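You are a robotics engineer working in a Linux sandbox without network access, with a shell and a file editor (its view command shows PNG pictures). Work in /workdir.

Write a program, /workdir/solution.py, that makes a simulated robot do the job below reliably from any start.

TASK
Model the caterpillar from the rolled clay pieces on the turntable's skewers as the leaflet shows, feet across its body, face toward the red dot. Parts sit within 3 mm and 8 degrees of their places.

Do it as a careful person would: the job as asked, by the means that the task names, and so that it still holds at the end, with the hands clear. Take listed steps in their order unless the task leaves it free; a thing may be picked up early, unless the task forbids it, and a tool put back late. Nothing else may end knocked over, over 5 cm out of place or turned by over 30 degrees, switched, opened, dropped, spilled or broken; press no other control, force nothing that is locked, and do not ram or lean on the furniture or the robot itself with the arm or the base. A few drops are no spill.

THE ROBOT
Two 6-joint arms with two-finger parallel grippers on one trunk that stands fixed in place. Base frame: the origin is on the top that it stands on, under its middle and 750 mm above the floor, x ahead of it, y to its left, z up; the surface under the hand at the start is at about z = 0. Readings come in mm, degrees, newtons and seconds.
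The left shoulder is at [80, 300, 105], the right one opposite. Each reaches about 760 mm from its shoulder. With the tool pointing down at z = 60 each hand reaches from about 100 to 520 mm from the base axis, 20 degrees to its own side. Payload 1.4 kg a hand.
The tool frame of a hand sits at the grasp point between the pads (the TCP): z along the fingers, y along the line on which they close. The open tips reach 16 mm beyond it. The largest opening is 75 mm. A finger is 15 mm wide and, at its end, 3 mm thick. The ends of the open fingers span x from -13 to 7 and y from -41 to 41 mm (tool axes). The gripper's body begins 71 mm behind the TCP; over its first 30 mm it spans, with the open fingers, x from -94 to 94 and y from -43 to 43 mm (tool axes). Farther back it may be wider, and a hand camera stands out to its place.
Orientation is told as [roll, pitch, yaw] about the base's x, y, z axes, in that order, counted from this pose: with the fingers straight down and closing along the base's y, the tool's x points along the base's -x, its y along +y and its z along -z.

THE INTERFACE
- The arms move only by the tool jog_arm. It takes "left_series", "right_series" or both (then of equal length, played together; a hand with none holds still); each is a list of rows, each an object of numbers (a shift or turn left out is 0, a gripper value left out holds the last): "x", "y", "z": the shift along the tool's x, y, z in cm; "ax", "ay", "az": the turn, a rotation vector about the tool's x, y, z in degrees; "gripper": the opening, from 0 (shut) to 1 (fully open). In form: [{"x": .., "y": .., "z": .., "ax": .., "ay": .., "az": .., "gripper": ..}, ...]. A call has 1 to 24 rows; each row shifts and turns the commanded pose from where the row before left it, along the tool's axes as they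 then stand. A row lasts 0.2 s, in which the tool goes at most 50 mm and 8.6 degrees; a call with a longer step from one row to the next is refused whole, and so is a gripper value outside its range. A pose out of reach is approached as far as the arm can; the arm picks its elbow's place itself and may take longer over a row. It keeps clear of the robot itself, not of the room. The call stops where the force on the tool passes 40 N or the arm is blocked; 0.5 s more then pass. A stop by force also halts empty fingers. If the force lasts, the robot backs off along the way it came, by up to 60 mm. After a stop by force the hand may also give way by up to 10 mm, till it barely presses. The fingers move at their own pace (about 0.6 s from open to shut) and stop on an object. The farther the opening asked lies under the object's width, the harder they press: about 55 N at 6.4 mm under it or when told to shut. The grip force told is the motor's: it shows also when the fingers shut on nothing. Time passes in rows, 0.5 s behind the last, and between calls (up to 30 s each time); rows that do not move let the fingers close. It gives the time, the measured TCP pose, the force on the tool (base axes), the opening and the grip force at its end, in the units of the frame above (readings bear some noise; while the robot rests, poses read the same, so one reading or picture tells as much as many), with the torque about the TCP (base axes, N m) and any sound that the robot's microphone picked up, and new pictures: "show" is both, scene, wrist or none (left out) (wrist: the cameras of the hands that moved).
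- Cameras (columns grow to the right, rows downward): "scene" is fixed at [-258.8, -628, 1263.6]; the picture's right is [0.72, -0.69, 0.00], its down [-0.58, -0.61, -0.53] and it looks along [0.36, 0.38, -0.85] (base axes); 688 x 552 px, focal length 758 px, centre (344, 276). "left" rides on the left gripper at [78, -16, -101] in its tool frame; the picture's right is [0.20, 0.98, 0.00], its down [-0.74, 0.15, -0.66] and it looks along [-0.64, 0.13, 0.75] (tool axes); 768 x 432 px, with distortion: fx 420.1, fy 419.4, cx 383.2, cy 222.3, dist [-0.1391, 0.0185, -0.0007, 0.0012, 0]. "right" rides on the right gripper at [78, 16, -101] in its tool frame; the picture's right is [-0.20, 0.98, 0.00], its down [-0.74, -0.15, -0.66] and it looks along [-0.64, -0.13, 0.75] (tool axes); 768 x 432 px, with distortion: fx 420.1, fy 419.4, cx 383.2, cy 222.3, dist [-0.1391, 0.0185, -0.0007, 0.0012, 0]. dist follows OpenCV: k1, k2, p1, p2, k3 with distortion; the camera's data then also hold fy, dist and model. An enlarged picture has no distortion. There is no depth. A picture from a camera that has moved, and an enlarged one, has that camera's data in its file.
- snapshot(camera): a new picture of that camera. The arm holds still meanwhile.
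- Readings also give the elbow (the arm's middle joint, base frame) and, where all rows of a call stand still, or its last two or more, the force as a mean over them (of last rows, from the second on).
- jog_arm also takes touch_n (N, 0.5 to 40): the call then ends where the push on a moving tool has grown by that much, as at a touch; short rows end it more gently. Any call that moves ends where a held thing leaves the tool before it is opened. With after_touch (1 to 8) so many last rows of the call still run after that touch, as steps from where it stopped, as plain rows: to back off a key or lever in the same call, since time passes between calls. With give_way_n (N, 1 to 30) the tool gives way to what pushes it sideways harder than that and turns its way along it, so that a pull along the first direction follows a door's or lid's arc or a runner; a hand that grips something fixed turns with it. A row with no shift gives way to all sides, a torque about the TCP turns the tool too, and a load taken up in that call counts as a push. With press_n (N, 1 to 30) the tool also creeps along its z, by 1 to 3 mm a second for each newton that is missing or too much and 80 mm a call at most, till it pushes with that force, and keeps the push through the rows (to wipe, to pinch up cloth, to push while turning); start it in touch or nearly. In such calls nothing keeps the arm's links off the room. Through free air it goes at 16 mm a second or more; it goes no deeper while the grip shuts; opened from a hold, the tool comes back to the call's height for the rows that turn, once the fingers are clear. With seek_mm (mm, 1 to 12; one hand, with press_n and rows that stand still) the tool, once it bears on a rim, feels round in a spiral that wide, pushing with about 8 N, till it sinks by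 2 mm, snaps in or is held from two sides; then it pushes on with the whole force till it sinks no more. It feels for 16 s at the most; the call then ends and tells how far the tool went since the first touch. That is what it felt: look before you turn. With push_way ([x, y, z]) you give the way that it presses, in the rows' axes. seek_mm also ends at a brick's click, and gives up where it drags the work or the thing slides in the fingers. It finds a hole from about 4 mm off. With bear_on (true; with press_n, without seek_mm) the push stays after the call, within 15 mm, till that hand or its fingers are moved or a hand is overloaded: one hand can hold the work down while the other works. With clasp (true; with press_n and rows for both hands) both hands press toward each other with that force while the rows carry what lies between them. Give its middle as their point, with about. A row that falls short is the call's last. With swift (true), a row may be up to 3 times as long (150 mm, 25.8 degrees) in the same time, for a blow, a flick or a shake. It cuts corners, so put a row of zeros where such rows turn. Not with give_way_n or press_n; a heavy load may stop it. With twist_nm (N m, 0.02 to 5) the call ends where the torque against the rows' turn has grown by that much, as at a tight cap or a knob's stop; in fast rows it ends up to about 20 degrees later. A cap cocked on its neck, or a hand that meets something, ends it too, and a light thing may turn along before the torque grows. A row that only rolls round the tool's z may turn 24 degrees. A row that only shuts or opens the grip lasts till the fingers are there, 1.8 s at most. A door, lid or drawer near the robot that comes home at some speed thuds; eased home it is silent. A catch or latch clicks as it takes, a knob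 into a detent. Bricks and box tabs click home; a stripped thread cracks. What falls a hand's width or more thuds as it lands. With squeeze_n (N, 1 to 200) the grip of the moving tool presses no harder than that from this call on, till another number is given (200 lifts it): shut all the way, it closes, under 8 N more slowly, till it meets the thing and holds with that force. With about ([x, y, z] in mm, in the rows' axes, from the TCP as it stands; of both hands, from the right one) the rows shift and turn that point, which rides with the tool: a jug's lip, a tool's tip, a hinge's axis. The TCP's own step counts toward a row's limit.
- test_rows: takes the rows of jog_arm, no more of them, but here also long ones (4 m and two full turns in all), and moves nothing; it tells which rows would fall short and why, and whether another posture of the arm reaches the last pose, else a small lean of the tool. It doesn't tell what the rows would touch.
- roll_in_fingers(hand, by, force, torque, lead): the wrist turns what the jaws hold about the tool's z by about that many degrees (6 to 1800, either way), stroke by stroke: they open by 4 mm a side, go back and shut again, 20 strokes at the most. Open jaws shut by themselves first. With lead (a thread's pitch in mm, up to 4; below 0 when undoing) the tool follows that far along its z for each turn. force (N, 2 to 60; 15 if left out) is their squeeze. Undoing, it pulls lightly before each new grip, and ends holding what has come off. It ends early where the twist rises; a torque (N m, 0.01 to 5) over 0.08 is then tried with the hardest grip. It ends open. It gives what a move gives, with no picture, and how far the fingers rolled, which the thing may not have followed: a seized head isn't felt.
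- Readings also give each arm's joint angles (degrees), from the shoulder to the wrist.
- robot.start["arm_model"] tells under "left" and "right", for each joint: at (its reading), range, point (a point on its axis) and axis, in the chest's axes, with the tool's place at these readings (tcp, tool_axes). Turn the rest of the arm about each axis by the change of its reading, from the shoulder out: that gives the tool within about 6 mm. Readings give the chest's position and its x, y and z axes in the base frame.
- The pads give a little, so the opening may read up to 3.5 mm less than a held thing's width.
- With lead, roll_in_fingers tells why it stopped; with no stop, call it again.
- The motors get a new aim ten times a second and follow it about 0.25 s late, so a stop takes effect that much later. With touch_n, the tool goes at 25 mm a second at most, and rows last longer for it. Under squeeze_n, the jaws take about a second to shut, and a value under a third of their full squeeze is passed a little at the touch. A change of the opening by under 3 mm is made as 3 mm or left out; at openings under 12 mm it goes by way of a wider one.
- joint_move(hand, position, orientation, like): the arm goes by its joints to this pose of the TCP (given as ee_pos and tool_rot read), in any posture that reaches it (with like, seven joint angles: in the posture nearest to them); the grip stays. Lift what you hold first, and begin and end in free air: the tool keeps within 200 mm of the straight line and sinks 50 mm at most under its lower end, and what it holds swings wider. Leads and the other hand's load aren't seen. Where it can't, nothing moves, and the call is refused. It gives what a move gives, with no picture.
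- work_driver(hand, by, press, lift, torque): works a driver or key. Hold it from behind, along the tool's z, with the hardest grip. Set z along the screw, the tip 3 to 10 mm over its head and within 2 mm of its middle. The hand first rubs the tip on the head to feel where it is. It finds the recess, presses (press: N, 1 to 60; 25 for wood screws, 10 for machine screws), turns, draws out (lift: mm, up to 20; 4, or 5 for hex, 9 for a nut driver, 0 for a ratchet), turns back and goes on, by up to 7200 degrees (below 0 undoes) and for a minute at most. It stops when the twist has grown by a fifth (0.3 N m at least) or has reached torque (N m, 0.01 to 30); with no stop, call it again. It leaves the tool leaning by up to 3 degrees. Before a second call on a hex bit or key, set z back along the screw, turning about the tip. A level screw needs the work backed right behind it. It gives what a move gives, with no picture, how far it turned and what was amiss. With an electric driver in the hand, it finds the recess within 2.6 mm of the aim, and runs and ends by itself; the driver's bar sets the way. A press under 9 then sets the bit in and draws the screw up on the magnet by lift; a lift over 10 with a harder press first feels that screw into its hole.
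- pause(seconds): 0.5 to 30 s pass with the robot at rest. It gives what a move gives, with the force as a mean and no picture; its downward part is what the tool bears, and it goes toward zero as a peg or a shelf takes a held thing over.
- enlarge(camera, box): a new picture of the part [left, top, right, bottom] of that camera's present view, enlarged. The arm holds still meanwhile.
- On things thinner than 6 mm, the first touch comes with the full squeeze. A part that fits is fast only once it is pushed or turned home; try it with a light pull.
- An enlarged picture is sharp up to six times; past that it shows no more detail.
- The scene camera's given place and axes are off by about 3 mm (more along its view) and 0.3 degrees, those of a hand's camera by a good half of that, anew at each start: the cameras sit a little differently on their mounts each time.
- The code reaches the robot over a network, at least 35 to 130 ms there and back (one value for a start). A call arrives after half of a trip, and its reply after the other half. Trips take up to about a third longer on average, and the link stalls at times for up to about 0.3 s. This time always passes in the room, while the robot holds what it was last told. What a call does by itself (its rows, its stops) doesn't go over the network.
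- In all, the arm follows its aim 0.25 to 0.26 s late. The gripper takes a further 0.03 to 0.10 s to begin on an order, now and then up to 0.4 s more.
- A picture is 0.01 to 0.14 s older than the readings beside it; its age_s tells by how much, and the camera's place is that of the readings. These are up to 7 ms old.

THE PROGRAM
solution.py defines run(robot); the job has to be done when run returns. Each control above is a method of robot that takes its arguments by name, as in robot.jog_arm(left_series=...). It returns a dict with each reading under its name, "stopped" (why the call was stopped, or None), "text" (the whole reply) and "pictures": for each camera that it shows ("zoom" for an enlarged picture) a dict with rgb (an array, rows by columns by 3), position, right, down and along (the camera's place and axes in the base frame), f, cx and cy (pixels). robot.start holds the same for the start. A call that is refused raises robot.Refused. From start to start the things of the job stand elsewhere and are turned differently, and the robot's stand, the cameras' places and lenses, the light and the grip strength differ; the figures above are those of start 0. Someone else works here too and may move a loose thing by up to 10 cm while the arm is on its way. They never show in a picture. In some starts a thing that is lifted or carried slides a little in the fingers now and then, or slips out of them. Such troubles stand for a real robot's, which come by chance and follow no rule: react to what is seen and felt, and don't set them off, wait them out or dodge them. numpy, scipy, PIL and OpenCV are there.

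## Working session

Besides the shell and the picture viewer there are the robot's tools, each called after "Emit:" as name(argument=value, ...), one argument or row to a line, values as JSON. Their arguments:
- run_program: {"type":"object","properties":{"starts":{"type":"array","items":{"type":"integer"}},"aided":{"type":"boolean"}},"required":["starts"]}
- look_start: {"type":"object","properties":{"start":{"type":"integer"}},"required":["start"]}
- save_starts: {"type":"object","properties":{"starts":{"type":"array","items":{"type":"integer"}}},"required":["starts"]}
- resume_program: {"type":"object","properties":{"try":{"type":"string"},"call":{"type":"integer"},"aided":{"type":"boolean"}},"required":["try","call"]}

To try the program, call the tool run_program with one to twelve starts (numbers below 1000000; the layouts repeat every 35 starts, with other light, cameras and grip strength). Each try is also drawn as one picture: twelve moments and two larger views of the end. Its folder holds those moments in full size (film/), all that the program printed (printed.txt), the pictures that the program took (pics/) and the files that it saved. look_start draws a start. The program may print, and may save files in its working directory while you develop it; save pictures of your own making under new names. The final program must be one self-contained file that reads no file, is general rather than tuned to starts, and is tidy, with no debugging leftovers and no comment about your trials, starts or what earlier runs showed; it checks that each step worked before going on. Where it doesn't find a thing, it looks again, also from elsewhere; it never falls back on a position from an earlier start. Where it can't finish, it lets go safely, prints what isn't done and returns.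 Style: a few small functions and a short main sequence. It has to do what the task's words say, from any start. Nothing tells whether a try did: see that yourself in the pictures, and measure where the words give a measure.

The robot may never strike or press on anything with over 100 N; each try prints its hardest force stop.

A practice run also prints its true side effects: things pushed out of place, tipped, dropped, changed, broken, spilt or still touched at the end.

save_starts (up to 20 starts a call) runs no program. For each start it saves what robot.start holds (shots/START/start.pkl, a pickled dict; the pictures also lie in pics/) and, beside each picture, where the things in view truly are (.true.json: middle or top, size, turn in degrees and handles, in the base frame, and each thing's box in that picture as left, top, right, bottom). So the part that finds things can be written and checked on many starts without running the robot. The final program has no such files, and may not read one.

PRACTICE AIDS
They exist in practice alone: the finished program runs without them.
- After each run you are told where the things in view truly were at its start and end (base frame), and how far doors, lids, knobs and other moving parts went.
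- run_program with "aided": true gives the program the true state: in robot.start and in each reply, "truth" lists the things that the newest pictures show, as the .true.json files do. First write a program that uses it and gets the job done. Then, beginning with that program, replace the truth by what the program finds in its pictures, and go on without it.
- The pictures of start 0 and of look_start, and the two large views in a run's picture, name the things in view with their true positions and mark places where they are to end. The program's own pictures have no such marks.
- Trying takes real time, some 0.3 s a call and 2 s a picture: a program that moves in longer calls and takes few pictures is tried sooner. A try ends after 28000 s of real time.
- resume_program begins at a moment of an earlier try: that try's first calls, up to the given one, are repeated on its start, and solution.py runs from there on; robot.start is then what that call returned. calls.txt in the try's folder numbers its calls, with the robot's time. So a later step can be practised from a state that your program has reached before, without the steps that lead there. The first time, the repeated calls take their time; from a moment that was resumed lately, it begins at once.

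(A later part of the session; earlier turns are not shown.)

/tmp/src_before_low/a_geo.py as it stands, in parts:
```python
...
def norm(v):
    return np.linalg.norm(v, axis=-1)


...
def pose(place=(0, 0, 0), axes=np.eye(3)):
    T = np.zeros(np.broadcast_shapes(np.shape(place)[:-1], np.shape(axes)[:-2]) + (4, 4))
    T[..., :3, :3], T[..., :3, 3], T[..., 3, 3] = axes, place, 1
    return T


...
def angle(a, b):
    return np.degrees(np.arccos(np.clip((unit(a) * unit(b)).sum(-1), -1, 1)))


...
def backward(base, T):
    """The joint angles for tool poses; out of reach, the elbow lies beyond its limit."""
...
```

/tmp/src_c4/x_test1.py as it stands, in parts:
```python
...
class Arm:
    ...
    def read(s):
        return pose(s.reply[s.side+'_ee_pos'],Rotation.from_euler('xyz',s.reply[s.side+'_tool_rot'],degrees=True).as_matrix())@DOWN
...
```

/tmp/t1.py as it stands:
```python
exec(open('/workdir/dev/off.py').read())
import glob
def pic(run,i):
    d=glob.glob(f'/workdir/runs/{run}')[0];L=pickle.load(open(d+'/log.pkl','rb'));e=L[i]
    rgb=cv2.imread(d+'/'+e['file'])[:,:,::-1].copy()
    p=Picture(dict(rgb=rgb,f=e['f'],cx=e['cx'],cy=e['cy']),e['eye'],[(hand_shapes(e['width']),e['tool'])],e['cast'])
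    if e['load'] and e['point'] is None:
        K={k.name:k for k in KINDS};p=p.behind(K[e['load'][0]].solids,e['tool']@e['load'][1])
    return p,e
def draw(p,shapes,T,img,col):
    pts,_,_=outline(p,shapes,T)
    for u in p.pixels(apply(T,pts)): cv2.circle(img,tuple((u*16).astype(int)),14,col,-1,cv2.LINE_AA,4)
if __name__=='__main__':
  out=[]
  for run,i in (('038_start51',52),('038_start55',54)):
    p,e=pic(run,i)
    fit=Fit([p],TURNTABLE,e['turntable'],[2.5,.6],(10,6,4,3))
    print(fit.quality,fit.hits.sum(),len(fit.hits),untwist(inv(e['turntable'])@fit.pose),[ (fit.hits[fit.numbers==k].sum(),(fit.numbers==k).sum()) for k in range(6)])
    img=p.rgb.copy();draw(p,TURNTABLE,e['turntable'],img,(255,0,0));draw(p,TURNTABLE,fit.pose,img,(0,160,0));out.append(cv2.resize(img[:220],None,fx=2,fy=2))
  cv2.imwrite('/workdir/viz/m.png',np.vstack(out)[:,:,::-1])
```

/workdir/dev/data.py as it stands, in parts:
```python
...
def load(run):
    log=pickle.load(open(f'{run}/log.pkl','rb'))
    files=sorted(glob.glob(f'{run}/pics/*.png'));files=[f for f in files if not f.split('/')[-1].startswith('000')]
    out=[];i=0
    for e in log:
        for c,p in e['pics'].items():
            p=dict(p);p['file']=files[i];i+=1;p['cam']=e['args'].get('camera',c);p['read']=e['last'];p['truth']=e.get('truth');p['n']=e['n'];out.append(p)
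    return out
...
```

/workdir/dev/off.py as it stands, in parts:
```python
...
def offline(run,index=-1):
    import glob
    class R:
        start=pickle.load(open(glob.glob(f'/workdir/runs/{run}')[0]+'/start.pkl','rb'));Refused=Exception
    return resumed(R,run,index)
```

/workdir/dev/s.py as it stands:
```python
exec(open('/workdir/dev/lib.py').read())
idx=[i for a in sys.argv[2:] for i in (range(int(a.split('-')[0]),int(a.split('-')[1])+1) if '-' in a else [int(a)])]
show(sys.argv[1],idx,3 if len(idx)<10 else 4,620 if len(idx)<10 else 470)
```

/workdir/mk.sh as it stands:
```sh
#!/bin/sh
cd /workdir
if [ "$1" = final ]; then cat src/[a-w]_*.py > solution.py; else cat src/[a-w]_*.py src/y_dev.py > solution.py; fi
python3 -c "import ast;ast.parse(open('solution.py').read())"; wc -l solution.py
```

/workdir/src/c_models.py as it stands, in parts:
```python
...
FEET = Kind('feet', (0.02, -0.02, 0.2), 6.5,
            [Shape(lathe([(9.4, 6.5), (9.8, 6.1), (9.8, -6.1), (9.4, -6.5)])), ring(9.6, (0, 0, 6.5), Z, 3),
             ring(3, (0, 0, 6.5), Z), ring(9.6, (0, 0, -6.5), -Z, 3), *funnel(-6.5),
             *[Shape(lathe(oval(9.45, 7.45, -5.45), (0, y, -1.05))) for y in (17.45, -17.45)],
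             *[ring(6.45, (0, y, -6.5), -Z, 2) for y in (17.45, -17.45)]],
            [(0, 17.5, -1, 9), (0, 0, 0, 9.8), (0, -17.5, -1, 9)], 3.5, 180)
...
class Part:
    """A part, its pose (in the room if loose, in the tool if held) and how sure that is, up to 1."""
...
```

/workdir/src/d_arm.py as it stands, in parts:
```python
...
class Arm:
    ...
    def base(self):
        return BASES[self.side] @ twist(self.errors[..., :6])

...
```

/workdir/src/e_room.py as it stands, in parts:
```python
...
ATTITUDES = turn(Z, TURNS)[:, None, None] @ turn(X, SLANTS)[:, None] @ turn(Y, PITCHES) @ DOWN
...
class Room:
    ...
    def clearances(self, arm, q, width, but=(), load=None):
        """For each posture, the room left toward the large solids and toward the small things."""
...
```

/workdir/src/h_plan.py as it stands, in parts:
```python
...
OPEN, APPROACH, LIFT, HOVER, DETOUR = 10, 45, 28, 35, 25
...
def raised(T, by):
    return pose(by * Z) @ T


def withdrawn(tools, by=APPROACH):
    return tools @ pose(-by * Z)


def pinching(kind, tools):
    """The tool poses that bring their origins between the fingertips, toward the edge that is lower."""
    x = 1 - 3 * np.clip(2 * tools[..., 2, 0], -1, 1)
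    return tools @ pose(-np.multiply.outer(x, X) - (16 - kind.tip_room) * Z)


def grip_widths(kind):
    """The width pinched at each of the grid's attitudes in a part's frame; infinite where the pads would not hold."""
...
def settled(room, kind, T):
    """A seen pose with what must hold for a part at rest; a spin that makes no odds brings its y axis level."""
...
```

```bash
cd /workdir && cat src/i_task.py src/y_dev.py
```

```text
# ---------------------------------------------------------------- the steps

def is_sure(kind, fit):
    tilt_error = np.sqrt(np.diag(np.linalg.inv(fit.certainty)))[3:5].max()
    return kind is FEELER or fit.marks > (kind is HEAD) and tilt_error < 5


def examine(room, part):
    """Look closely at a sighted part, from more sides till it is sure which way it lies. None if it is not there."""
    kind, found = part.kind, []
    for bearing, slant in zip(DICE.uniform(0, 360) + np.array([0, 90, 210, 330]), (8, 55, 55, 55)):
        place = part.pose[:3, 3]
        arm = room.view(place, (200, 250, 320), apply(turn(Z, bearing) @ turn(Y, slant), Z))
        notice(room, arm.look())
        nearby = {norm(p.pose[:3, 3] - place): p for p in room.loose if p.kind is kind}
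        part = nearby[min(nearby)] if min(nearby, default=np.inf) < 25 else part
        fit = recognise(arm.look(part.pose[:3, 3], kind.radius + 10), kind, pose(part.pose[:3, 3]), [4, 8, 100, 100])
        threaded = norm(apply(room.turntable, SKEWERS)[:, :2] - fit.pose[:2, 3]).min() < 5
        if fit.quality > 0.55 and not threaded:
            found.append(Part(kind, settled(room, kind, fit.pose), 1 if is_sure(kind, fit) else 0.9))
        if found[-1].examined() if found else fit.quality < 0.4:
            break
    if kind is BOBBLE and len(found) > 2 and all(angle(p.pose[:3, 2], Z) < 15 for p in found):
        found = [Part(kind, pose(found[0].pose[:3, 3]))]  # its flat shows from no side, so it stands on it
    found = sorted(found, key=lambda p: (-p.score, p.pose[2, 2]))[:1]
    room.loose = best_parts(room, found + [other for other in room.loose if other is not part])
    return found[0] if found else None


def find(room, kind):
    """Examine the likeliest sighting of a kind; failing that, survey anew and then search the hidden places."""
    for attempt in range(60):
        sightings = [part for part in room.loose if part.kind is kind]
        part = sightings and examine(room, max(sightings, key=lambda part: part.score + DICE.uniform(0, 0.1)))
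        if part:
            return part
        if attempt == 0:
            survey(room)
        elif len(room.unseen):
            search(room)
        else:
            break
    raise Trouble(f'no {kind.name} is to be seen')


def look_again(room, arm, part, spread):
    """The pose of a part that should be near where it was; None if it is not."""
    picture = arm.look(part.pose[:3, 3], part.kind.radius + 10)
    for other in room.built_parts([part]):
        picture = picture.behind(other.kind.solids, other.pose)
    fit = recognise(picture, part.kind, part.pose, spread)
    return fit.pose if fit.quality > 0.5 else None


def ease(arm, goal, within=1):
    """Go gently to a pose near things; True if the tool got there, or touched only just short of it."""
    with suppress(Stopped):
        arm.straight(goal, within, touch_n=10)
    return gap(arm.tool(), goal)[0] < 4


def approach(room, part, onward):
    """Bring open fingers before a part and see that it lies as planned; gives the arm, its goal and the part's width."""
    kind = part.kind
    for _ in range(3):
        arm, tool, width = best_grasp(room, part, onward)
        room.travel(arm, backward(arm.base(), withdrawn(tool)))
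        planned, seen = part.pose, look_again(room, arm, part, [3, 2, 25, 25] if kind is FEELER else [3, 2, 8, 8])
        if seen is None:
            break
        part.pose = seen if kind is not FEELER else settled(room, kind, seen)
        if gap(seen, planned)[0] < 6 and (kind.difference(part.pose, planned) < 8 or not part.examined()):
            return arm, pose(seen[:3, 3] - planned[:3, 3]) @ tool, width
    raise Trouble(f'the {kind.name} does not lie as it did')


def grasp(room, part, onward):
    arm, tool, width = approach(room, part, onward)
    arm.straight(withdrawn(tool, 20), 2)
    if ease(arm, tool):
        arm.grip(0)
        if abs(arm.width() + 1.5 - width) < 4:
            arm.load = Part(part.kind, inv(arm.tool()) @ part.pose)
            arm.load.pose[1, 3] = 0
            return arm
    release(arm, width)
    raise Trouble(f'the fingers missed the {part.kind.name}')


def release(arm, width):
    arm.load = None
    arm.grip(width + OPEN)
    arm.straight(withdrawn(arm.tool()))


def measure_load(room, arm):
    """See how the part sits in the fingers; gives by how much that has changed."""
    kind, before = arm.load.kind, arm.load.pose
    seen = look_again(room, arm, Part(kind, arm.tool() @ before), [3, 3, 12, 12]) if arm.holds() else None
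    if seen is None:
        raise Trouble(f'the {kind.name} has slipped')
    arm.load.pose = inv(arm.tool()) @ seen
    arm.errors[16:19] -= 0.3 * np.clip(arm.load.pose[1, 3], -1, 1) * arm.given_mount[1, :3]  # it is midway between the pads
    return gap(arm.load.pose, before)[0], kind.difference(arm.load.pose, before)


def set_down(room, arm, onward):
    tool = best_rest(room, arm, onward)
    room.bring(arm, raised(tool, LIFT))
    ease(arm, tool)
    room.loose.append(Part(arm.load.kind, pose((arm.tool() @ arm.load.pose)[:3, 3]), 0.9))
    release(arm, arm.width())


def take_up(room, part, onward):
    arm = grasp(room, part, onward)
    room.loose = [other for other in room.loose if other is not part]
    arm.straight(raised(arm.tool(), LIFT))
    measure_load(room, arm)
    return arm


def move_aside(room, part):
    set_down(room, take_up(room, part, any_grip(room.arms)), any_grip(room.arms))


def make_room(room, part):
    """For a part that cannot be taken as it lies: move it in any grip if it is round, or else a close neighbour."""
    if len(part.kind.beads) == 1:
        part.pose, part.score = pose(part.pose[:3, 3]), 0.9
        with suppress(Crowded):
            return move_aside(room, part)
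    near = [other for other in room.loose if other is not part and gap(other.pose, part.pose)[0] < 100]
    other = near and examine(room, min(near, key=lambda other: gap(other.pose, part.pose)[0] + DICE.uniform(0, 30)))
    if other:
        with suppress(Crowded):
            move_aside(room, other)


def fetch(room, seat):
    """Take up a part in a grip that can seat it, setting it down and taking it anew till it is so."""
    for _ in range(8):
        part, onward = find(room, seat.kind), onward_costs(room, seat)
        try:
            arm = take_up(room, part, with_detour(onward))
        except Crowded:
            make_room(room, part)
            continue
        if part.examined() and best_seating(room, arm, seat):
            return arm
        set_down(room, arm, onward)
    raise Trouble(f'no grip serves to seat the {seat.kind.name}')


def sight_turntable(room, arm):
    """Where the turntable stands as this camera sees it from here."""
    picture, model = arm.look(), room.model()
    fit = max((Fit([picture], model, room.turntable, [2.5, 0.6], (10, 6, 4, 3), start)
               for start in (room.turntable, slide(picture, model, room.turntable, 16))), key=lambda fit: fit.score)
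    if fit.quality < 0.5:
        raise Trouble('the turntable is not where it was')
    return fit.pose


def sight_seat(room, arm, seat):
    """The seat's pose as the camera sees it from here: a feeler goes by the head, all else by the turntable."""
    if seat.kind is not FEELER:
        return sight_turntable(room, arm) @ seat.pose
    turntable = room.turntable
    with suppress(Trouble):
        turntable = sight_turntable(room, arm)
    head = turntable @ HEAD_SEAT.pose
    picture = arm.look(head[:3, 3], 36)
    for other in set(SEATS[-2:]) & set(room.built):
        picture = picture.behind(FEELER.solids, turntable @ room.built[other])
    if arm.load:
        picture = picture.behind(FEELER.solids, arm.tool() @ arm.load.pose)
    fit = recognise(picture, HEAD, head, [1.5, 1.5, 2, 5])
    if fit.quality < 0.5:
        raise Trouble('the head cannot be made out')
    return pose((fit.pose @ inv(HEAD_SEAT.pose) @ seat.pose)[:3, 3], turntable[:3, :3])


def tool_for(arm, goal):
    """The tool pose that brings the load to a goal with the least turn."""
    period = arm.load.kind.period
    tools = goal @ turn(Z, np.arange(0, 360, period if period > 15 else 1)) @ inv(arm.load.pose)
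    return tools[gap(tools, arm.tool())[1].argmin()]


def thread_on(room, arm, seat):
    """Line the load up over its seat, see that it threads on, lower it and let go."""
    seating = best_seating(room, arm, seat)
    if not seating:
        raise Trouble(f'the {seat.kind.name} cannot be seated in this grip')
    tool, height = seating
    room.bring(arm, raised(tool, seat.depth + HOVER))
    for _ in range(1 if seat.kind is BOBBLE else 4):  # a bobble may turn in the fingers unseen
        measure_load(room, arm)
        goal = sight_seat(room, arm, seat)
        arm.straight(raised(tool_for(arm, goal), seat.depth + (18 if seat.kind is FEELER else 8)), 1.5)
        measure_load(room, arm)
        tool, entered = tool_for(arm, goal), max(seat.depth - 8, height)
        arm.straight(raised(tool, seat.depth + 3), 0.7)
        if ease(arm, raised(tool, entered), 1.5) and np.less(measure_load(room, arm), (3, 10)).all():
            for above in np.linspace(entered, height, 2 + int(seat.depth / 20))[1:]:
                ease(arm, raised(tool, above), 0.9 if seat.kind is FEELER else 2)
            room.built[seat] = seat.pose
            return release(arm, arm.width())
        arm.straight(raised(tool, seat.depth + HOVER))
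    raise Trouble(f'the {seat.kind.name} does not thread on')


def sight_seated(room, arm, seat):
    """The pose of a seat's part, or None. Of a feeler only the knob counts, which can only sway sideways."""
    goal = sight_seat(room, arm, seat)
    seen = look_again(room, arm, Part(seat.kind, goal), SWAY if seat.kind is FEELER else [1, 4, 4, 30])
    if seen is None or norm((seen - goal)[:2, 3]) > 8 or angle(seen[:3, 2], Z) > 25:
        return None
    if seat.kind is FEELER:
        ray = (seen - arm.eye())[:3, 3]
        seen = pose(seen[:3, 3] - ray * (seen - goal)[2, 3] / ray[2], goal[:3, :3])
    return room.turntable @ seat.pose @ inv(goal) @ seen


def inspect(room, seat):
    """The part that is on a seat, if any, and whether it sits true."""
    kind, place = seat.kind, room.turntable @ seat.pose
    arm = room.view(place[:3, 3], (200, 250, 320), (3 if kind is FEELER else 1.2) * Z - room.turntable[:3, 1])
    seen = sight_seated(room, arm, seat)
    if seen is None:
        return None, False
    if kind is FEELER:
        return Part(kind, seen), gap(seen, place)[0] < 3 + room.fixes.count(seat) / 35
    return Part(kind, seen), (seen - place)[2, 3] < 2.5 and (kind.period == 15 or kind.difference(seen, place) < 5)


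def straighten(room, seat, part):
    """Take hold of a part on its seat, and turn or press it home."""
    arm = grasp(room, part, any_grip(room.arms))
    try:
        measure_load(room, arm)
        goal = room.turntable @ seat.pose
        goal[:2, 3] = (arm.tool() @ arm.load.pose)[:2, 3]
        ease(arm, raised(tool_for(arm, goal), 0.5), 0.8)
    finally:
        release(arm, arm.width())


def nudge(room, seat, part):
    """Push a leaning feeler a little past the vertical, which brings its tip to the middle of the hole. It is not
    gripped, so that the loose head and the other feeler are not shaken."""
    lean = (part.pose - room.turntable @ seat.pose)[:3, 3]
    arm, start, way = best_nudge(room, part, lean)
    arm.grip(WIDE)
    room.travel(arm, backward(arm.base(), withdrawn(start)))
    arm.straight(withdrawn(start, 12), 1)
    knob = before = look_again(room, arm, part, SWAY)
    if before is None:
        raise Trouble('the feeler is not where it was')
    start = pose((before - part.pose)[:3, 3]) @ start
    ease(arm, start, 1.5)
    for _ in range(20):
        knob = look_again(room, arm, Part(FEELER, knob), SWAY)
        left = 0 if knob is None else PAST - (lean + (knob - before)[:3, 3]) @ way
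        if left <= 0 or gap(arm.tool(), start)[0] > norm(lean) + 8:
            break
        arm.shift(min(0.5 + 0.3 * left, 1.8) * way)
    arm.straight(pose(-3 * way) @ arm.tool(), 1.5)
    arm.straight(withdrawn(arm.tool()))


def doubt(room, seat, within=65):
    """Have a seat inspected next, and then those so near it whose parts can turn or lean."""
    near = [other for other in room.built if other.kind in (FEET, HEAD, FEELER) and gap(other.pose, seat.pose)[0] < within]
    room.doubted = list(dict.fromkeys([seat] + near + room.doubted))


def put_on(room, seat):
    thread_on(room, fetch(room, seat), seat)
    doubt(room, seat)


def verify(room, seat):
    """Note whether a seat's part is on it, and set it right if need be. A part once seen on a skewer stays there."""
    covered = seat.kind is FEET and SEATS[SEATS.index(seat) + 4] in room.built
    part, true = (None, False) if covered else inspect(room, seat)
    room.doubted.remove(seat)
    if part:
        room.built[seat], room.true[seat] = inv(room.turntable) @ part.pose, true
    elif seat not in room.true or seat.kind is FEELER:
        room.built.pop(seat, None)
    if part and not true and room.fixes.count(seat) < 30:
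        room.fixes.append(seat)
        doubt(room, seat)
        (nudge if seat.kind is FEELER else straighten)(room, seat, part)


def back_off(arm):
    """Rise straight up, as far as the arm can, to above the skewers."""
    for height in (240, 200, 160, 120, 80):
        with suppress(Trouble):
            return arm.straight(raised(arm.tool(), max(height - arm.tool()[2, 3], 10)))


def recover(room):
    """Get clear, find out what has moved, and empty the hand."""
    back_off(room.busy)
    for arm in room.arms:
        if arm.load:
            arm.grip(0)
            arm.load = arm.load if arm.holds() else None
    survey(room)
    for arm in room.arms:
        if arm.load:
            set_down(room, arm, any_grip([arm]))


def prepare(room):
    """Calibrate both arms on the turntable and survey the table; begin anew if things move meanwhile."""
    for _ in range(5):
        try:
            room.turntable = None
            for arm in room.arms:
                room.travel(arm, overlook(arm))
            for arm in room.arms:
                calibrate(room, arm)
            if not room.arms[0].learn(find_turntable(room, room.arms[0]), room.turntable):
                raise Trouble('the turntable was moved')
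            survey(room)
            return True
        except Trouble as trouble:
            print(f'{trouble}; looking again')
    return False


def build(room):
    """Put on the parts in their order and inspect them; after any trouble, look round and go on."""
    troubles, upset = [], False
    for _ in range(400):
        todo = room.doubted + [seat for seat in SEATS if seat not in room.built]
        if not todo or troubles.count(len(room.built)) > 9:
            return
        try:
            if upset:
                recover(room)
            upset = False
            (verify if room.doubted else put_on)(room, todo[0])
        except Trouble as trouble:
            print(f'{trouble}; looking again')
            doubt(room, todo[0], np.inf)
            troubles.append(len(room.built))
            upset = True


def withdraw(room):
    """Set down what a hand still holds, and lift the hands clear."""
    for _ in range(3):
        with suppress(Trouble):
            if any(arm.load for arm in room.arms):
                recover(room)
            return room.travel(room.busy, overlook(room.busy, 0))


def report(room):
    missing = [seat.kind.name for seat in SEATS if seat not in room.built]
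    askew = [seat.kind.name for seat in room.built if not room.true.get(seat)]
    print(f'Not done. Missing: {missing}. Not seen to sit true: {askew}.' if missing or askew else 'The caterpillar is done.')


def run(robot):
    room = Room(robot)
    if prepare(room):
        build(room)
    withdraw(room)
    report(room)

import resource,pickle,time,sys,traceback
np.set_printoptions(precision=1,suppress=True,linewidth=200)
LOG=[];DEV={'t':0,'calls':0,'room':None,'truth':None}
NAMES={'pair of clay feet':FEET,'grey clay ball':GREY,'red clay ball':RED,'cream clay ball':CREAM,'brown clay ball':BROWN,'yellow clay bobble':BOBBLE,'blue clay collar':COLLAR,'green clay head':HEAD,'red clay feeler':FEELER}
_file=open('dev.txt','w')
def note(*a): print(f"[{DEV['calls']} t{DEV['t']:.0f} v{len(LOG)-1}]",*a,file=_file,flush=True)
class Spy:
    def __init__(s,robot): s.robot=robot;s.start=robot.start;s.Refused=robot.Refused
    def __getattr__(s,name):
        def call(**k):
            r=getattr(s.robot,name)(**k);DEV['calls']+=name!='test_rows';DEV['t']=r.get('t',DEV['t'])
            if r.get('pictures'): DEV['truth']=r.get('truth')
            if name=='test_rows' and 'short' in r['text'] and DEV.get('balk')!=DEV['calls']: DEV['balk']=DEV['calls'];note('      balk',r['text'][:110])
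            if r.get('stopped'): note('STOP',r['stopped'])
            if 'sound' in r.get('text','').lower(): note('SOUND',[l for l in r['text'].split('\n') if 'sound' in l.lower()])
            return r
        return call
_look=Arm.look
def look(arm,point=None,radius=40):
    pic=_look(arm,point,radius);fr=sys._getframe(1);tag=fr.f_code.co_name
    if tag=='look_again': tag=fr.f_back.f_code.co_name
    f=f'v{len(LOG):03d}_{tag}.jpg';room=DEV['room']
    LOG.append(dict(file=f,tag=tag,f=pic.f,cx=pic.centre[0],cy=pic.centre[1],eye=pic.pose,tool=arm.tool(),width=arm.width(),side=arm.side,truth=DEV['truth'],reading=arm.reading(),point=point,cast=arm.cast,call=DEV['calls'],
        load=arm.load and (arm.load.kind.name,arm.load.pose.copy()),turntable=room.turntable,board=room.board,leaflet=room.leaflet,built=len(room.built),loose=[(p.kind.name,p.pose,p.score) for p in room.loose],errors=[a.errors.copy() for a in room.arms],fits=[]))
    cv2.imwrite(f,pic.rgb[:,:,::-1],[cv2.IMWRITE_JPEG_QUALITY,97,cv2.IMWRITE_JPEG_SAMPLING_FACTOR,cv2.IMWRITE_JPEG_SAMPLING_FACTOR_444])
    if len(LOG)%10==0: pickle.dump(LOG,open('log.pkl','wb'))
    return pic
Arm.look=look
_init=Room.__init__
def init(s,robot): _init(s,robot);DEV['room']=s
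Room.__init__=init
_recognise=recognise
def recognise(picture,kind,guess,spread):
    fit=_recognise(picture,kind,guess,spread);LOG[-1]['fits'].append((kind.name,guess,spread,fit.pose,fit.quality,fit.marks))
    T=[t for t in DEV['truth'] or [] if NAMES.get(t['name']) is kind];t=min(T,key=lambda t:norm(t['centre']-fit.pose[:3,3]),default=None)
    note('  ',LOG[-1]['tag'],kind.name,f'q{fit.quality:.2f} m{fit.marks} at',fit.pose[:3,3],f'tilt {angle(fit.pose[:3,2],Z):.0f} moved',(fit.pose-guess)[:3,3],f'{kind.difference(fit.pose,guess):.1f}',*(('true',t['centre'],t['tilt'],t['yaw']) if t else ()))
    return fit
_straight=Arm.straight
def straight(arm,goal,within=np.inf,*a,**k):
    n=DEV['calls'];L=sys._getframe(1).f_locals
    if 'left' in L and 'way' in L and within==1.5: DEV['seq']+=_step(L)+[tilts()];note('NUDGED',*DEV['seq'])
    try: return _straight(arm,goal,within,*a,**k)
    finally:
        if within<100: note('      straight',within,DEV['calls']-n,'err',(arm.tool()-goal)[:3,3],f'{gap(arm.tool(),goal)[1]:.1f}deg F',np.array(arm.reply[arm.side+'_wrist_force']),arm.width())
Arm.straight=straight
def spy(name,show):
    f=globals()[name]
    def g(*a,**k):
        try: r=f(*a,**k)
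        except Trouble as e: note(name,'TROUBLE',type(e).__name__,e,[f.name for f in traceback.extract_tb(e.__traceback__) if f.name!='g']);raise
        s=show(r,*a)
        if s: note(name,*s)
        return r
    globals()[name]=g
def att(T): return f'pitch {np.degrees(np.arcsin(T[2,0]*.999999)):.0f} slant {np.degrees(np.arcsin(T[2,1])):.0f}'
spy('best_grasp',lambda r,room,part,on:(part.kind.name,f"{DEV['cost']:.1f}",r[0].side,att(r[1]),r[2]))
spy('grasp_costs',lambda r,*a:DEV.update(cost=r[1].min()) or (('MAKESHIFT',r[1].min()) if len(r[0])>1 else None))
spy('best_seating',lambda r,*a:(att(r[0]),r[1]) if r else ('none',))
spy('best_rest',lambda r,room,arm,on:(r[:3,3],att(r),f'tilt {angle((r@arm.load.pose)[:3,2],Z):.0f}'))
spy('sight_turntable',lambda r,room,arm:(untwist(inv(room.turntable)@r),))
spy('calibrate',lambda r,room,arm:(arm.side,arm.errors,arm.cast*100))
spy('survey',lambda r,room:(len(room.loose),*[f'{p.kind.name[:5]} {p.score:.2f} {p.pose[:2,3].astype(int)}' for p in room.loose]))
spy('inspect',lambda r,room,seat:(seat.kind.name,r[1],(untwist(inv(room.turntable@seat.pose)@r[0].pose)) if r[0] else None,tilts()))
def tilts():
    F=sorted([t for t in DEV['truth'] or [] if 'feeler' in t['name'] and 165<t['centre'][2]<250],key=lambda t:-t['centre'][1])
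    return '/'.join(str(t['tilt']) for t in F)
def _nudge_note(r,room,part,lean):
    w=r[2]@room.turntable[:3,:3];DEV['seq']=['xy'[abs(w).argmax()]+'-+'[int(w.sum()>0)],r[0].side[0]+att(r[1]).replace('pitch ','').replace(' slant ','/')];return (r[0].side,lean,r[2],att(r[1]))
spy('best_nudge',_nudge_note)
def _step(L):
    if L['knob'] is None: return ['lost']
    k=L['lean']+(L['knob']-L['before'])[:3,3];return [f"{(L['arm'].tool()-L['start'])[:3,3]@L['way']:.1f}:{k@L['way']:.1f},{np.cross(Z,L['way'])@k:.1f}"]
_shift=Arm.shift
def shift(arm,by): DEV['seq']+=_step(sys._getframe(1).f_locals);_shift(arm,by)
Arm.shift=shift
_low=Room.low_way
def low_way(room,arm,goal):
    t=time.process_time()
    try: p=_low(room,arm,goal)
    except Trouble as e: note('low_way NONE');raise
    T=forward(arm.base(),p);note('low_way',f'{time.process_time()-t:.1f}s clear {np.min(room.clearances(arm,p,arm.width(),load=arm.load),0)[1:-1].min():.0f} z',T[::3,2,3].astype(int));return p
Room.low_way=low_way
spy('sight_seat',lambda r,*a:DEV.update(goal=r))
spy('put_on',lambda r,room,seat:(seat.kind.name,'DONE',f'cpu {time.process_time():.0f} rss {resource.getrusage(0).ru_maxrss//1024}'))
for _n in ('recover','verify'): spy(_n,lambda *a:None)
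for _n in ('straighten','search','nudge','make_room'): spy(_n,lambda *a:('done',))
_run=run
def run(robot):
    pickle.dump(robot.start,open('start.pkl','wb'))
    try: _run(Spy(robot))
    except Exception: note(traceback.format_exc());print(traceback.format_exc()[-600:])
    pickle.dump(LOG,open('log.pkl','wb'));print('built',len(DEV['room'].built),'t',DEV['t'],'calls',DEV['calls'],'pics',len(LOG))
def resumed(robot,run,index):
    import glob,os
    run=glob.glob(f'/workdir/runs/{run}')[0];L=pickle.load(open(run+'/log.pkl','rb'));e=L[index]
    class R: start=pickle.load(open(run+'/start.pkl' if os.path.exists(run+'/start.pkl') else f"/workdir/shots/{run.split('start')[1]}/start.pkl",'rb'))
    room=Room(R);K={k.name:k for k in KINDS};spy=Spy(robot)
    room.turntable,room.board,room.leaflet=e['turntable'],e['board'],e['leaflet'];room.built={s:s.pose for s in SEATS[:e['built']]};room.true=dict.fromkeys(room.built,True)
    room.loose=[Part(K[k],T,s) for k,T,s in e['loose']];room.unseen=np.zeros((0,3))
    for a,er in zip(room.arms,e['errors']):
        a.errors,a.robot,a.reply=er,spy,robot.start;a.cast=[x['cast'] for x in L if x['side']==a.side][-1]
        if a.side==e['side']: room.busy=a;a.load=e['load'] and Part(K[e['load'][0]],e['load'][1])
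    return room
def truth(name,near):
    return min([t for t in DEV['truth'] if name in t['name']],key=lambda t:norm(np.subtract(t['centre'],near)))
```

```bash
cd /workdir && cat dev/off.py dev/sub.py dev/r.sh dev/t.sh; grep -n "feet" runs/048_start68/dev.txt | sed -n 1,400p | grep -v straight | tail -n 25 | cut -c1-220; ls runs | tail -n 12
```

```text
import os;os.makedirs('/tmp/off',exist_ok=True);os.chdir('/tmp/off')
exec(open('/workdir/solution.py').read())
def offline(run,index=-1):
    import glob
    class R:
        start=pickle.load(open(glob.glob(f'/workdir/runs/{run}')[0]+'/start.pkl','rb'));Refused=Exception
    return resumed(R,run,index)
def sub(f,a,b):
    s=open('/workdir/src/'+f).read();assert s.count(a)==1,(f,a,s.count(a));open('/workdir/src/'+f,'w').write(s.replace(a,b))
def between(f,a,b,new):
    s=open('/workdir/src/'+f).read();i=s.index(a);j=s.index(b,i) if b else len(s);open('/workdir/src/'+f,'w').write(s[:i]+new+s[j:])
#!/bin/sh
for f in /workdir/runs/$1*/dev.txt; do echo "== $(basename $(dirname $f)) lowNONE $(grep -c 'low_way NONE' $f) rests $(grep -c best_rest $f) nudges $(grep -c NUDGED $f) straighten $(grep -c 'straighten done' $f) makeshift $(grep -c MAKESHIFT $f) room $(grep -c 'make_room' $f) search $(grep -c 'search done' $f) stops $(grep -c STOP $f) $(grep -o 'clear -*[0-9]*' $f | sort -k2 -n | head -1) last: $(grep 'inspect feeler' $f | tail -1 | awk '{print $NF}')"; done
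#!/bin/sh
# troubles with context
for f in /workdir/runs/$1*/dev.txt; do echo "== $f"; grep -B${2:-4} "\(put_on\|verify\|recover\) TROUBLE" $f | grep -v "survey\|sight_turn" | cut -c1-${3:-185}; done
838:[2455 t5104 v1192]    examine feet q0.30 m0 at [378.6 -75.9  45.3] tilt 20 moved [-5.4  6.1 -7.2] 28.9 true [371.0, -94.0, 53.0] 0 -91.0
841:[2462 t5118 v1196]    examine feet q0.25 m0 at [169.5 325.3   2.7] tilt 93 moved [ 1.5  3.3 -3.8] 93.4 true [179.0, 335.0, 10.0] 90 103.0
844:[2472 t5145 v1200]    examine feet q0.23 m0 at [380.2 -76.9  54.6] tilt 89 moved [-5.8  5.1  2.1] 89.1 true [371.0, -94.0, 53.0] 0 -91.0
849:[2485 t5177 v1206]    examine feet q0.17 m0 at [387.5 -78.1  49.5] tilt 70 moved [-0.5  5.9 -3. ] 70.0 true [371.0, -94.0, 53.0] 0 -91.0
852:[2492 t5191 v1210]    examine feet q0.27 m0 at [173.8 135.8   5.4] tilt 94 moved [ 1.8  1.8 -1.1] 94.4 true [179.0, 335.0, 10.0] 90 103.0
857:[2513 t5257 v1216]    examine feet q0.46 m0 at [164.1 317.7  10.2] tilt 77 moved [2.1 1.7 3.7] 76.9 true [179.0, 335.0, 10.0] 90 103.0
858:[2516 t5263 v1218]    examine feet q0.17 m0 at [171.  313.4   4.4] tilt 3 moved [ 9.  -2.6 -2.1] 3.1 true [179.0, 335.0, 10.0] 90 103.0
861:[2525 t5285 v1222]    examine feet q0.23 m0 at [168.  323.8   4.4] tilt 40 moved [ 2.  -2.2 -2.1] 40.4 true [179.0, 335.0, 10.0] 90 103.0
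871:[2550 t5357 v1225] put_on TROUBLE Trouble no feet is to be seen ['put_on', 'fetch', 'find']
882:[2591 t5418 v1236] survey 12 colla 0.69 [ 362 -224] cream 0.68 [496 254] bobbl 0.67 [ 292 -450] feele 0.66 [ 430 -294] feele 0.66 [ 420 -396] bobbl 0.65 [ 272 -278] head 0.64 [ 184 -308] bobbl 0.56 [ 214 -452] red b 
884:[2594 t5432 v1238]    sight_seated feet q0.10 m0 at [ 355.6 -142.3   53. ] tilt 0 moved [ 0.1  0.6 -0.5] 16.6 true [371.0, -94.0, 53.0] 0 -91.0
885:[2594 t5432 v1238] inspect feet False None 
887:[2597 t5436 v1240]    sight_seated feet q0.85 m1 at [360.5 -10.2  52.9] tilt 0 moved [ 1.5 -0.1 -0.1] 1.2 true [367.0, 2.0, 53.0] 0 -90.0
888:[2597 t5436 v1240] inspect feet True [ 0.1  1.5 -0.1 -0.2  0.1  1.2] 
890:[2600 t5438 v1242]    sight_seated feet q0.85 m1 at [369.2 -60.2  51.8] tilt 0 moved [ 0.5  0.7 -0.9] 2.5 true [376.0, -48.0, 53.0] 0 -93.0
891:[2600 t5438 v1242] inspect feet True [-0.7  0.5 -0.9  0.2  0.2 -2.5] 
893:[2603 t5441 v1244]    sight_seated feet q0.85 m1 at [ 364.9 -106.1   52.1] tilt 0 moved [ 0.6 -0.1 -0.8] 0.3 true [371.0, -94.0, 53.0] 0 -91.0
894:[2603 t5441 v1244] inspect feet True [ 0.1  0.6 -0.8  0.1  0.2 -0.3] 
895:[2606 t5445 v1246]    examine feet q0.23 m0 at [380.1 -74.   52.7] tilt 89 moved [-3.9  8.   0.2] 89.3 true [371.0, -94.0, 53.0] 0 -91.0
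896:[2630 t5477 v1257] survey 12 cream 0.67 [496 256] colla 0.67 [ 360 -224] bobbl 0.66 [ 292 -450] feele 0.66 [ 430 -294] bobbl 0.65 [ 272 -280] feele 0.64 [ 418 -396] head 0.62 [ 184 -308] bobbl 0.56 [ 214 -452] red b 
897:[2634 t5489 v1259]    examine feet q0.34 m0 at [164.8 317.9  14.3] tilt 64 moved [2.8 3.9 7.8] 64.1 true [179.0, 335.0, 10.0] 90 103.0
899:[2639 t5500 v1262]    examine feet q0.24 m0 at [381.7 -77.3  60.1] tilt 71 moved [-2.3  6.7  7.6] 70.6 true [371.0, -94.0, 53.0] 0 -91.0
902:[2647 t5520 v1266]    examine feet q0.29 m0 at [379.2 -76.1  54.6] tilt 42 moved [-6.8  7.9  2.1] 41.8 true [371.0, -94.0, 53.0] 0 -91.0
905:[2656 t5543 v1270]    examine feet q0.32 m0 at [378.8 -76.1  45.9] tilt 23 moved [-7.2  7.9 -6.6] 33.6 true [371.0, -94.0, 53.0] 0 -91.0
908:[2663 t5555 v1274]    examine feet q0.18 m0 at [352.  -77.1  53.8] tilt 79 moved [2.  4.9 1.3] 78.8 true [371.0, -94.0, 53.0] 0 -91.0
047_start53
047_start56
047_start57
048_start58
048_start60
048_start62
048_start63
048_start64
048_start65
048_start66
048_start67
048_start68
```

```bash
cd /workdir && python3 dev/s.py 048_start68 335 336; cat /tmp/t5.py
```

```text
__name__='x'
exec(open('/tmp/t1.py').read())
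K={k.name:k for k in KINDS};run='048_start68'
L=pickle.load(open(f'/workdir/runs/{run}/log.pkl','rb'));n=0
for i,e in enumerate(L):
    if e['tag']!='examine' or not e['fits']: continue
    name,guess,spread,T,q,m=e['fits'][0]
    if name!='feet' or norm(guess[:2,3]-[161,317])>15: continue
    n+=1
    if n>45: break
    p,_=pic(run,i);f=_recognise(p,FEET,guess,spread)
    print(i,f'view {angle(e["eye"][:3,3]-guess[:3,3],Z):.0f} old {q:.2f} new {f.quality:.2f} m{f.marks} t{angle(f.pose[:3,2],Z):.0f} x{f.pose[0,2]:.1f}',f.pose[:3,3].round(),end='\n' if n%2==0 else '  |  ')
```

View /workdir/viz/m.png

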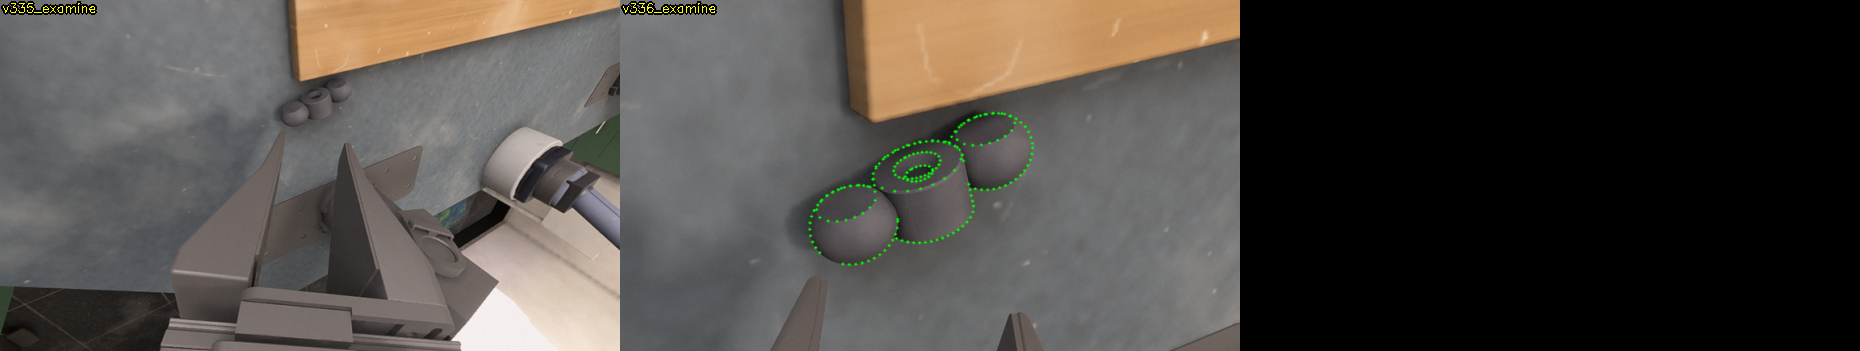

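```bash
cd /workdir && ./mk.sh && cat > /tmp/t7.py <<'E'
__name__='x'
exec(open('/workdir/dev/off.py').read())
room=offline('048_start68',336)
L=pickle.load(open('/workdir/runs/048_start68/log.pkl','rb'))
T=L[336]['fits'][0][3];print(T)
part=Part(FEET,settled(room,FEET,T));print(part.pose, room.board[:3,3],[a.base()[:3,3] for a in room.arms])
room.loose=[p for p in room.loose if norm(p.pose[:2,3]-T[:2,3])>20]+[part]
tools=pinching(FEET,part.pose@ATTITUDES);W=grip_widths(FEET)
ok=np.isfinite(W);print(ok.sum(),np.unique(W))
for arm in room.arms:
  for w in np.unique(W[ok]):
    t=tools[W==w]
    for name,tt in (('at',t),('back',withdrawn(t)),('up',raised(t,APPROACH))):
        q=backward(arm.base(),tt);r=arm.room(q);f=(r>2)&(tt[:,2,2]<0.1)
        if f.any():
            l,s=room.clearances(arm,q[f],w+OPEN,[part])
            print(arm.side,w,name,f.sum(),[(int(a),int(b),int(c)) for a,b,c in zip(angle(tt[f][:,:3,2],-Z),l,s)])
        else: print(arm.side,w,name,0)
E
python3 /tmp/t7.py
```

```text
1752 solution.py
[[ -0.    0.2  -1.  160.9]
 [ -0.   -1.   -0.2 316.1]
 [ -1.    0.    0.   10.9]
 [  0.    0.    0.    1. ]]
[[ -0.    0.2  -1.  160.9]
 [ -0.   -1.   -0.2 316.1]
 [ -1.    0.    0.    9.9]
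 [  0.    0.    0.    1. ]] [340.8 -67.7  -0. ] [array([ 51.2, 280.1, 104.4]), array([  51.4, -316. ,  103.5])]
144 [20. 54. inf]
left 20.0 at 28 [(91, -120, 107), (91, -120, 130), (91, -119, 130), (90, -118, 130), (90, -117, 131), (90, -117, 131), (89, -114, 133), (89, -113, 128), (88, -112, 123), (88, -112, 118), (88, -112, 114), (88, -112, 111), (88, -112, 99), (88, -112, 79), (88, -112, 53), (88, -112, 69), (88, -112, 76), (88, -112, 92), (88, -112, 113), (88, -112, 130), (88, -113, 130), (88, -113, 131), (89, -116, 133), (89, -117, 129), (90, -118, 124), (90, -119, 119), (90, -119, 115), (90, -120, 112)]
left 20.0 back 20 [(91, -120, 155), (90, -119, 161), (90, -118, 166), (90, -117, 170), (89, -112, 173), (88, -112, 167), (88, -111, 160), (88, -111, 152), (88, -111, 144), (88, -111, 114), (88, -111, 63), (88, -111, 92), (88, -111, 125), (88, -111, 157), (88, -112, 165), (88, -112, 169), (89, -117, 174), (90, -118, 168), (90, -119, 161), (90, -120, 153)]
left 20.0 up 20 [(91, -74, 131), (90, -73, 131), (90, -72, 131), (90, -72, 132), (89, -69, 134), (89, -68, 129), (88, -67, 124), (88, -67, 119), (88, -67, 115), (88, -67, 112), (88, -67, 77), (88, -67, 93), (88, -67, 114), (88, -67, 131), (88, -73, 131), (88, -89, 131), (89, -71, 134), (89, -72, 130), (90, -73, 125), (90, -74, 120)]
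left 54.0 at 11 [(39, -65, 110), (29, -66, 99), (19, -67, 81), (9, -71, 64), (1, -50, 50), (10, -26, 39), (20, -16, 29), (30, -3, 6), (40, -6, -14), (50, -19, -22), (60, -55, -33)]
left 54.0 back 9 [(39, -47, 143), (29, -55, 134), (19, -62, 120), (9, -48, 99), (1, -30, 77), (10, -12, 55), (20, 0, 46), (30, 9, 18), (40, 17, -2)]
left 54.0 up 9 [(39, -59, 119), (29, -52, 115), (19, -50, 112), (9, -43, 95), (1, -30, 77), (10, -16, 61), (20, -9, 49), (30, -3, 40), (40, 4, 22)]
right 20.0 at 25 [(89, -53, -57), (89, -53, -55), (88, -53, -54), (88, -44, -49), (88, -35, -45), (88, -40, -38), (88, -40, -23), (88, -40, -4), (88, -42, 15), (88, -42, 34), (88, -43, 21), (88, -44, -5), (89, -45, -5), (89, -44, -23), (89, -43, 1), (88, -42, 21), (88, -37, 19), (88, -33, 9), (88, -33, -8), (88, -35, -28), (88, -52, -47), (88, -53, -61), (88, -53, -70), (88, -52, -79), (88, -51, -76)]
right 20.0 back 26 [(89, -43, -54), (89, -53, -50), (88, -53, -31), (88, -38, -12), (88, -36, -4), (88, -34, 5), (88, -32, 21), (88, -36, 39), (88, -41, 49), (88, -41, 50), (88, -42, 17), (88, -43, -22), (89, -44, -39), (89, -43, -23), (89, -42, 21), (88, -41, 41), (88, -41, 31), (88, -33, 27), (88, -32, 19), (88, -32, 10), (88, -41, -9), (88, -53, -29), (88, -53, -47), (88, -41, -54), (88, -35, -54), (89, -36, -54)]
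right 20.0 up 26 [(89, -33, -54), (89, -27, -55), (88, -27, -53), (88, -26, -48), (88, -29, -42), (88, -29, -35), (88, -29, -20), (88, -29, -2), (88, -29, 17), (88, -10, 36), (88, -1, 27), (88, -1, 3), (89, -2, 2), (89, 0, -19), (89, 1, 4), (88, 2, 22), (88, 3, 19), (88, -8, 10), (88, -30, -7), (88, -33, -27), (88, -33, -46), (88, -33, -60), (88, -32, -71), (88, -27, -78), (88, -28, -81), (89, -30, -65)]
right 54.0 at 1 [(89, -99, -88)]
right 54.0 back 0
right 54.0 up 1 [(89, -54, -93)]
```

```bash
cd /workdir && grep -v "straight\|sight_turn" runs/048_start68/dev.txt | sed -n 1,75p | cut -c1-200 | grep -n "survey\|TROUBLE\|SOUND\|STOP\|DONE\|examine\|best_" | head -50
```

```text
3:[75 t136 v29] survey 15 cream 0.68 [496 256] colla 0.68 [ 362 -224] bobbl 0.67 [ 292 -450] feele 0.66 [ 430 -294] bobbl 0.66 [ 272 -278] feele 0.65 [ 420 -394] head 0.61 [ 186 -310] bobbl 0.58 [ 212 -
4:[79 t154 v31]    examine feet q0.93 m2 at [194.4 149.4  18.5] tilt 0 moved [-1.6  1.4  2. ] 82.5 true [205.0, 163.0, 17.0] 0 -84.0
5:[80 t160 v31] best_grasp feet 12.9 right pitch -40 slant -0 20.0
8:[90 t174 v33] best_seating pitch -40 slant -1 2.0
9:[90 t174 v33] best_seating pitch -40 slant -1 2.0
14:[112 t199 v37] put_on feet DONE cpu 31 rss 309
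17:[117 t214 v39] best_grasp feet 1.0 left pitch 39 slant -0 20.0
20:[156 t279 v52] survey 14 colla 0.69 [ 362 -224] cream 0.68 [496 254] bobbl 0.67 [ 210 -448] feele 0.67 [ 430 -294] bobbl 0.67 [ 292 -450] bobbl 0.66 [ 272 -280] head 0.64 [ 186 -310] feele 0.63 [ 416 
23:[160 t303 v54] best_grasp feet 2.1 left pitch 29 slant -0 20.0
26:[198 t367 v67] survey 14 colla 0.68 [ 360 -224] cream 0.68 [496 254] bobbl 0.67 [ 292 -450] bobbl 0.67 [ 210 -448] feele 0.66 [ 430 -294] bobbl 0.66 [ 272 -280] feele 0.64 [ 418 -396] head 0.63 [ 180 
29:[202 t386 v69] best_grasp feet 1.6 left pitch 30 slant 0 20.0
32:[239 t448 v82] survey 14 colla 0.67 [ 360 -224] cream 0.67 [496 256] bobbl 0.66 [ 272 -280] bobbl 0.65 [ 210 -448] feele 0.65 [ 430 -294] bobbl 0.65 [ 292 -450] head 0.64 [ 186 -310] feele 0.63 [ 418 
35:[242 t462 v84] best_grasp feet 0.5 right pitch -40 slant 0 20.0
40:[262 t495 v90]    examine feet q0.92 m2 at [210.6 317.8  16.6] tilt 1 moved [-1.4 -4.2  0.1] 5.3 true [227.0, 335.0, 17.0] 0 -6.0
41:[262 t495 v90] best_grasp feet 16.8 left pitch -30 slant -0 20.0
44:[269 t506 v92] best_seating pitch -31 slant -0 18.0
45:[269 t506 v92] best_seating pitch -31 slant -0 18.0
50:[289 t530 v96] put_on feet DONE cpu 99 rss 313
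55:[298 t541 v102]    examine feet q0.78 m1 at [403.7 337.4  12.1] tilt 21 moved [-0.3 -2.6  5.6] 33.0 true [422.0, 350.0, 14.0] 22 24.0
56:[298 t541 v102] best_grasp feet 25.0 left pitch -2 slant 11 20.0
59:[305 t552 v104] best_seating none
60:[305 t552 v104] best_rest [223.1  73.1  29.7] pitch -20 slant 0 tilt 2
62:[313 t570 v106]    examine feet q0.95 m2 at [224.   74.5  16.8] tilt 1 moved [2.  0.5 0.3] 59.4 true [236.0, 87.0, 17.0] 0 -122.0
63:[315 t578 v106] best_grasp feet 5.3 right pitch -20 slant -0 54.0
66:[328 t597 v108] best_seating pitch -21 slant -1 2.0
67:[328 t597 v108] best_seating pitch -21 slant -1 2.0
72:[346 t618 v112] put_on feet DONE cpu 117 rss 313
```

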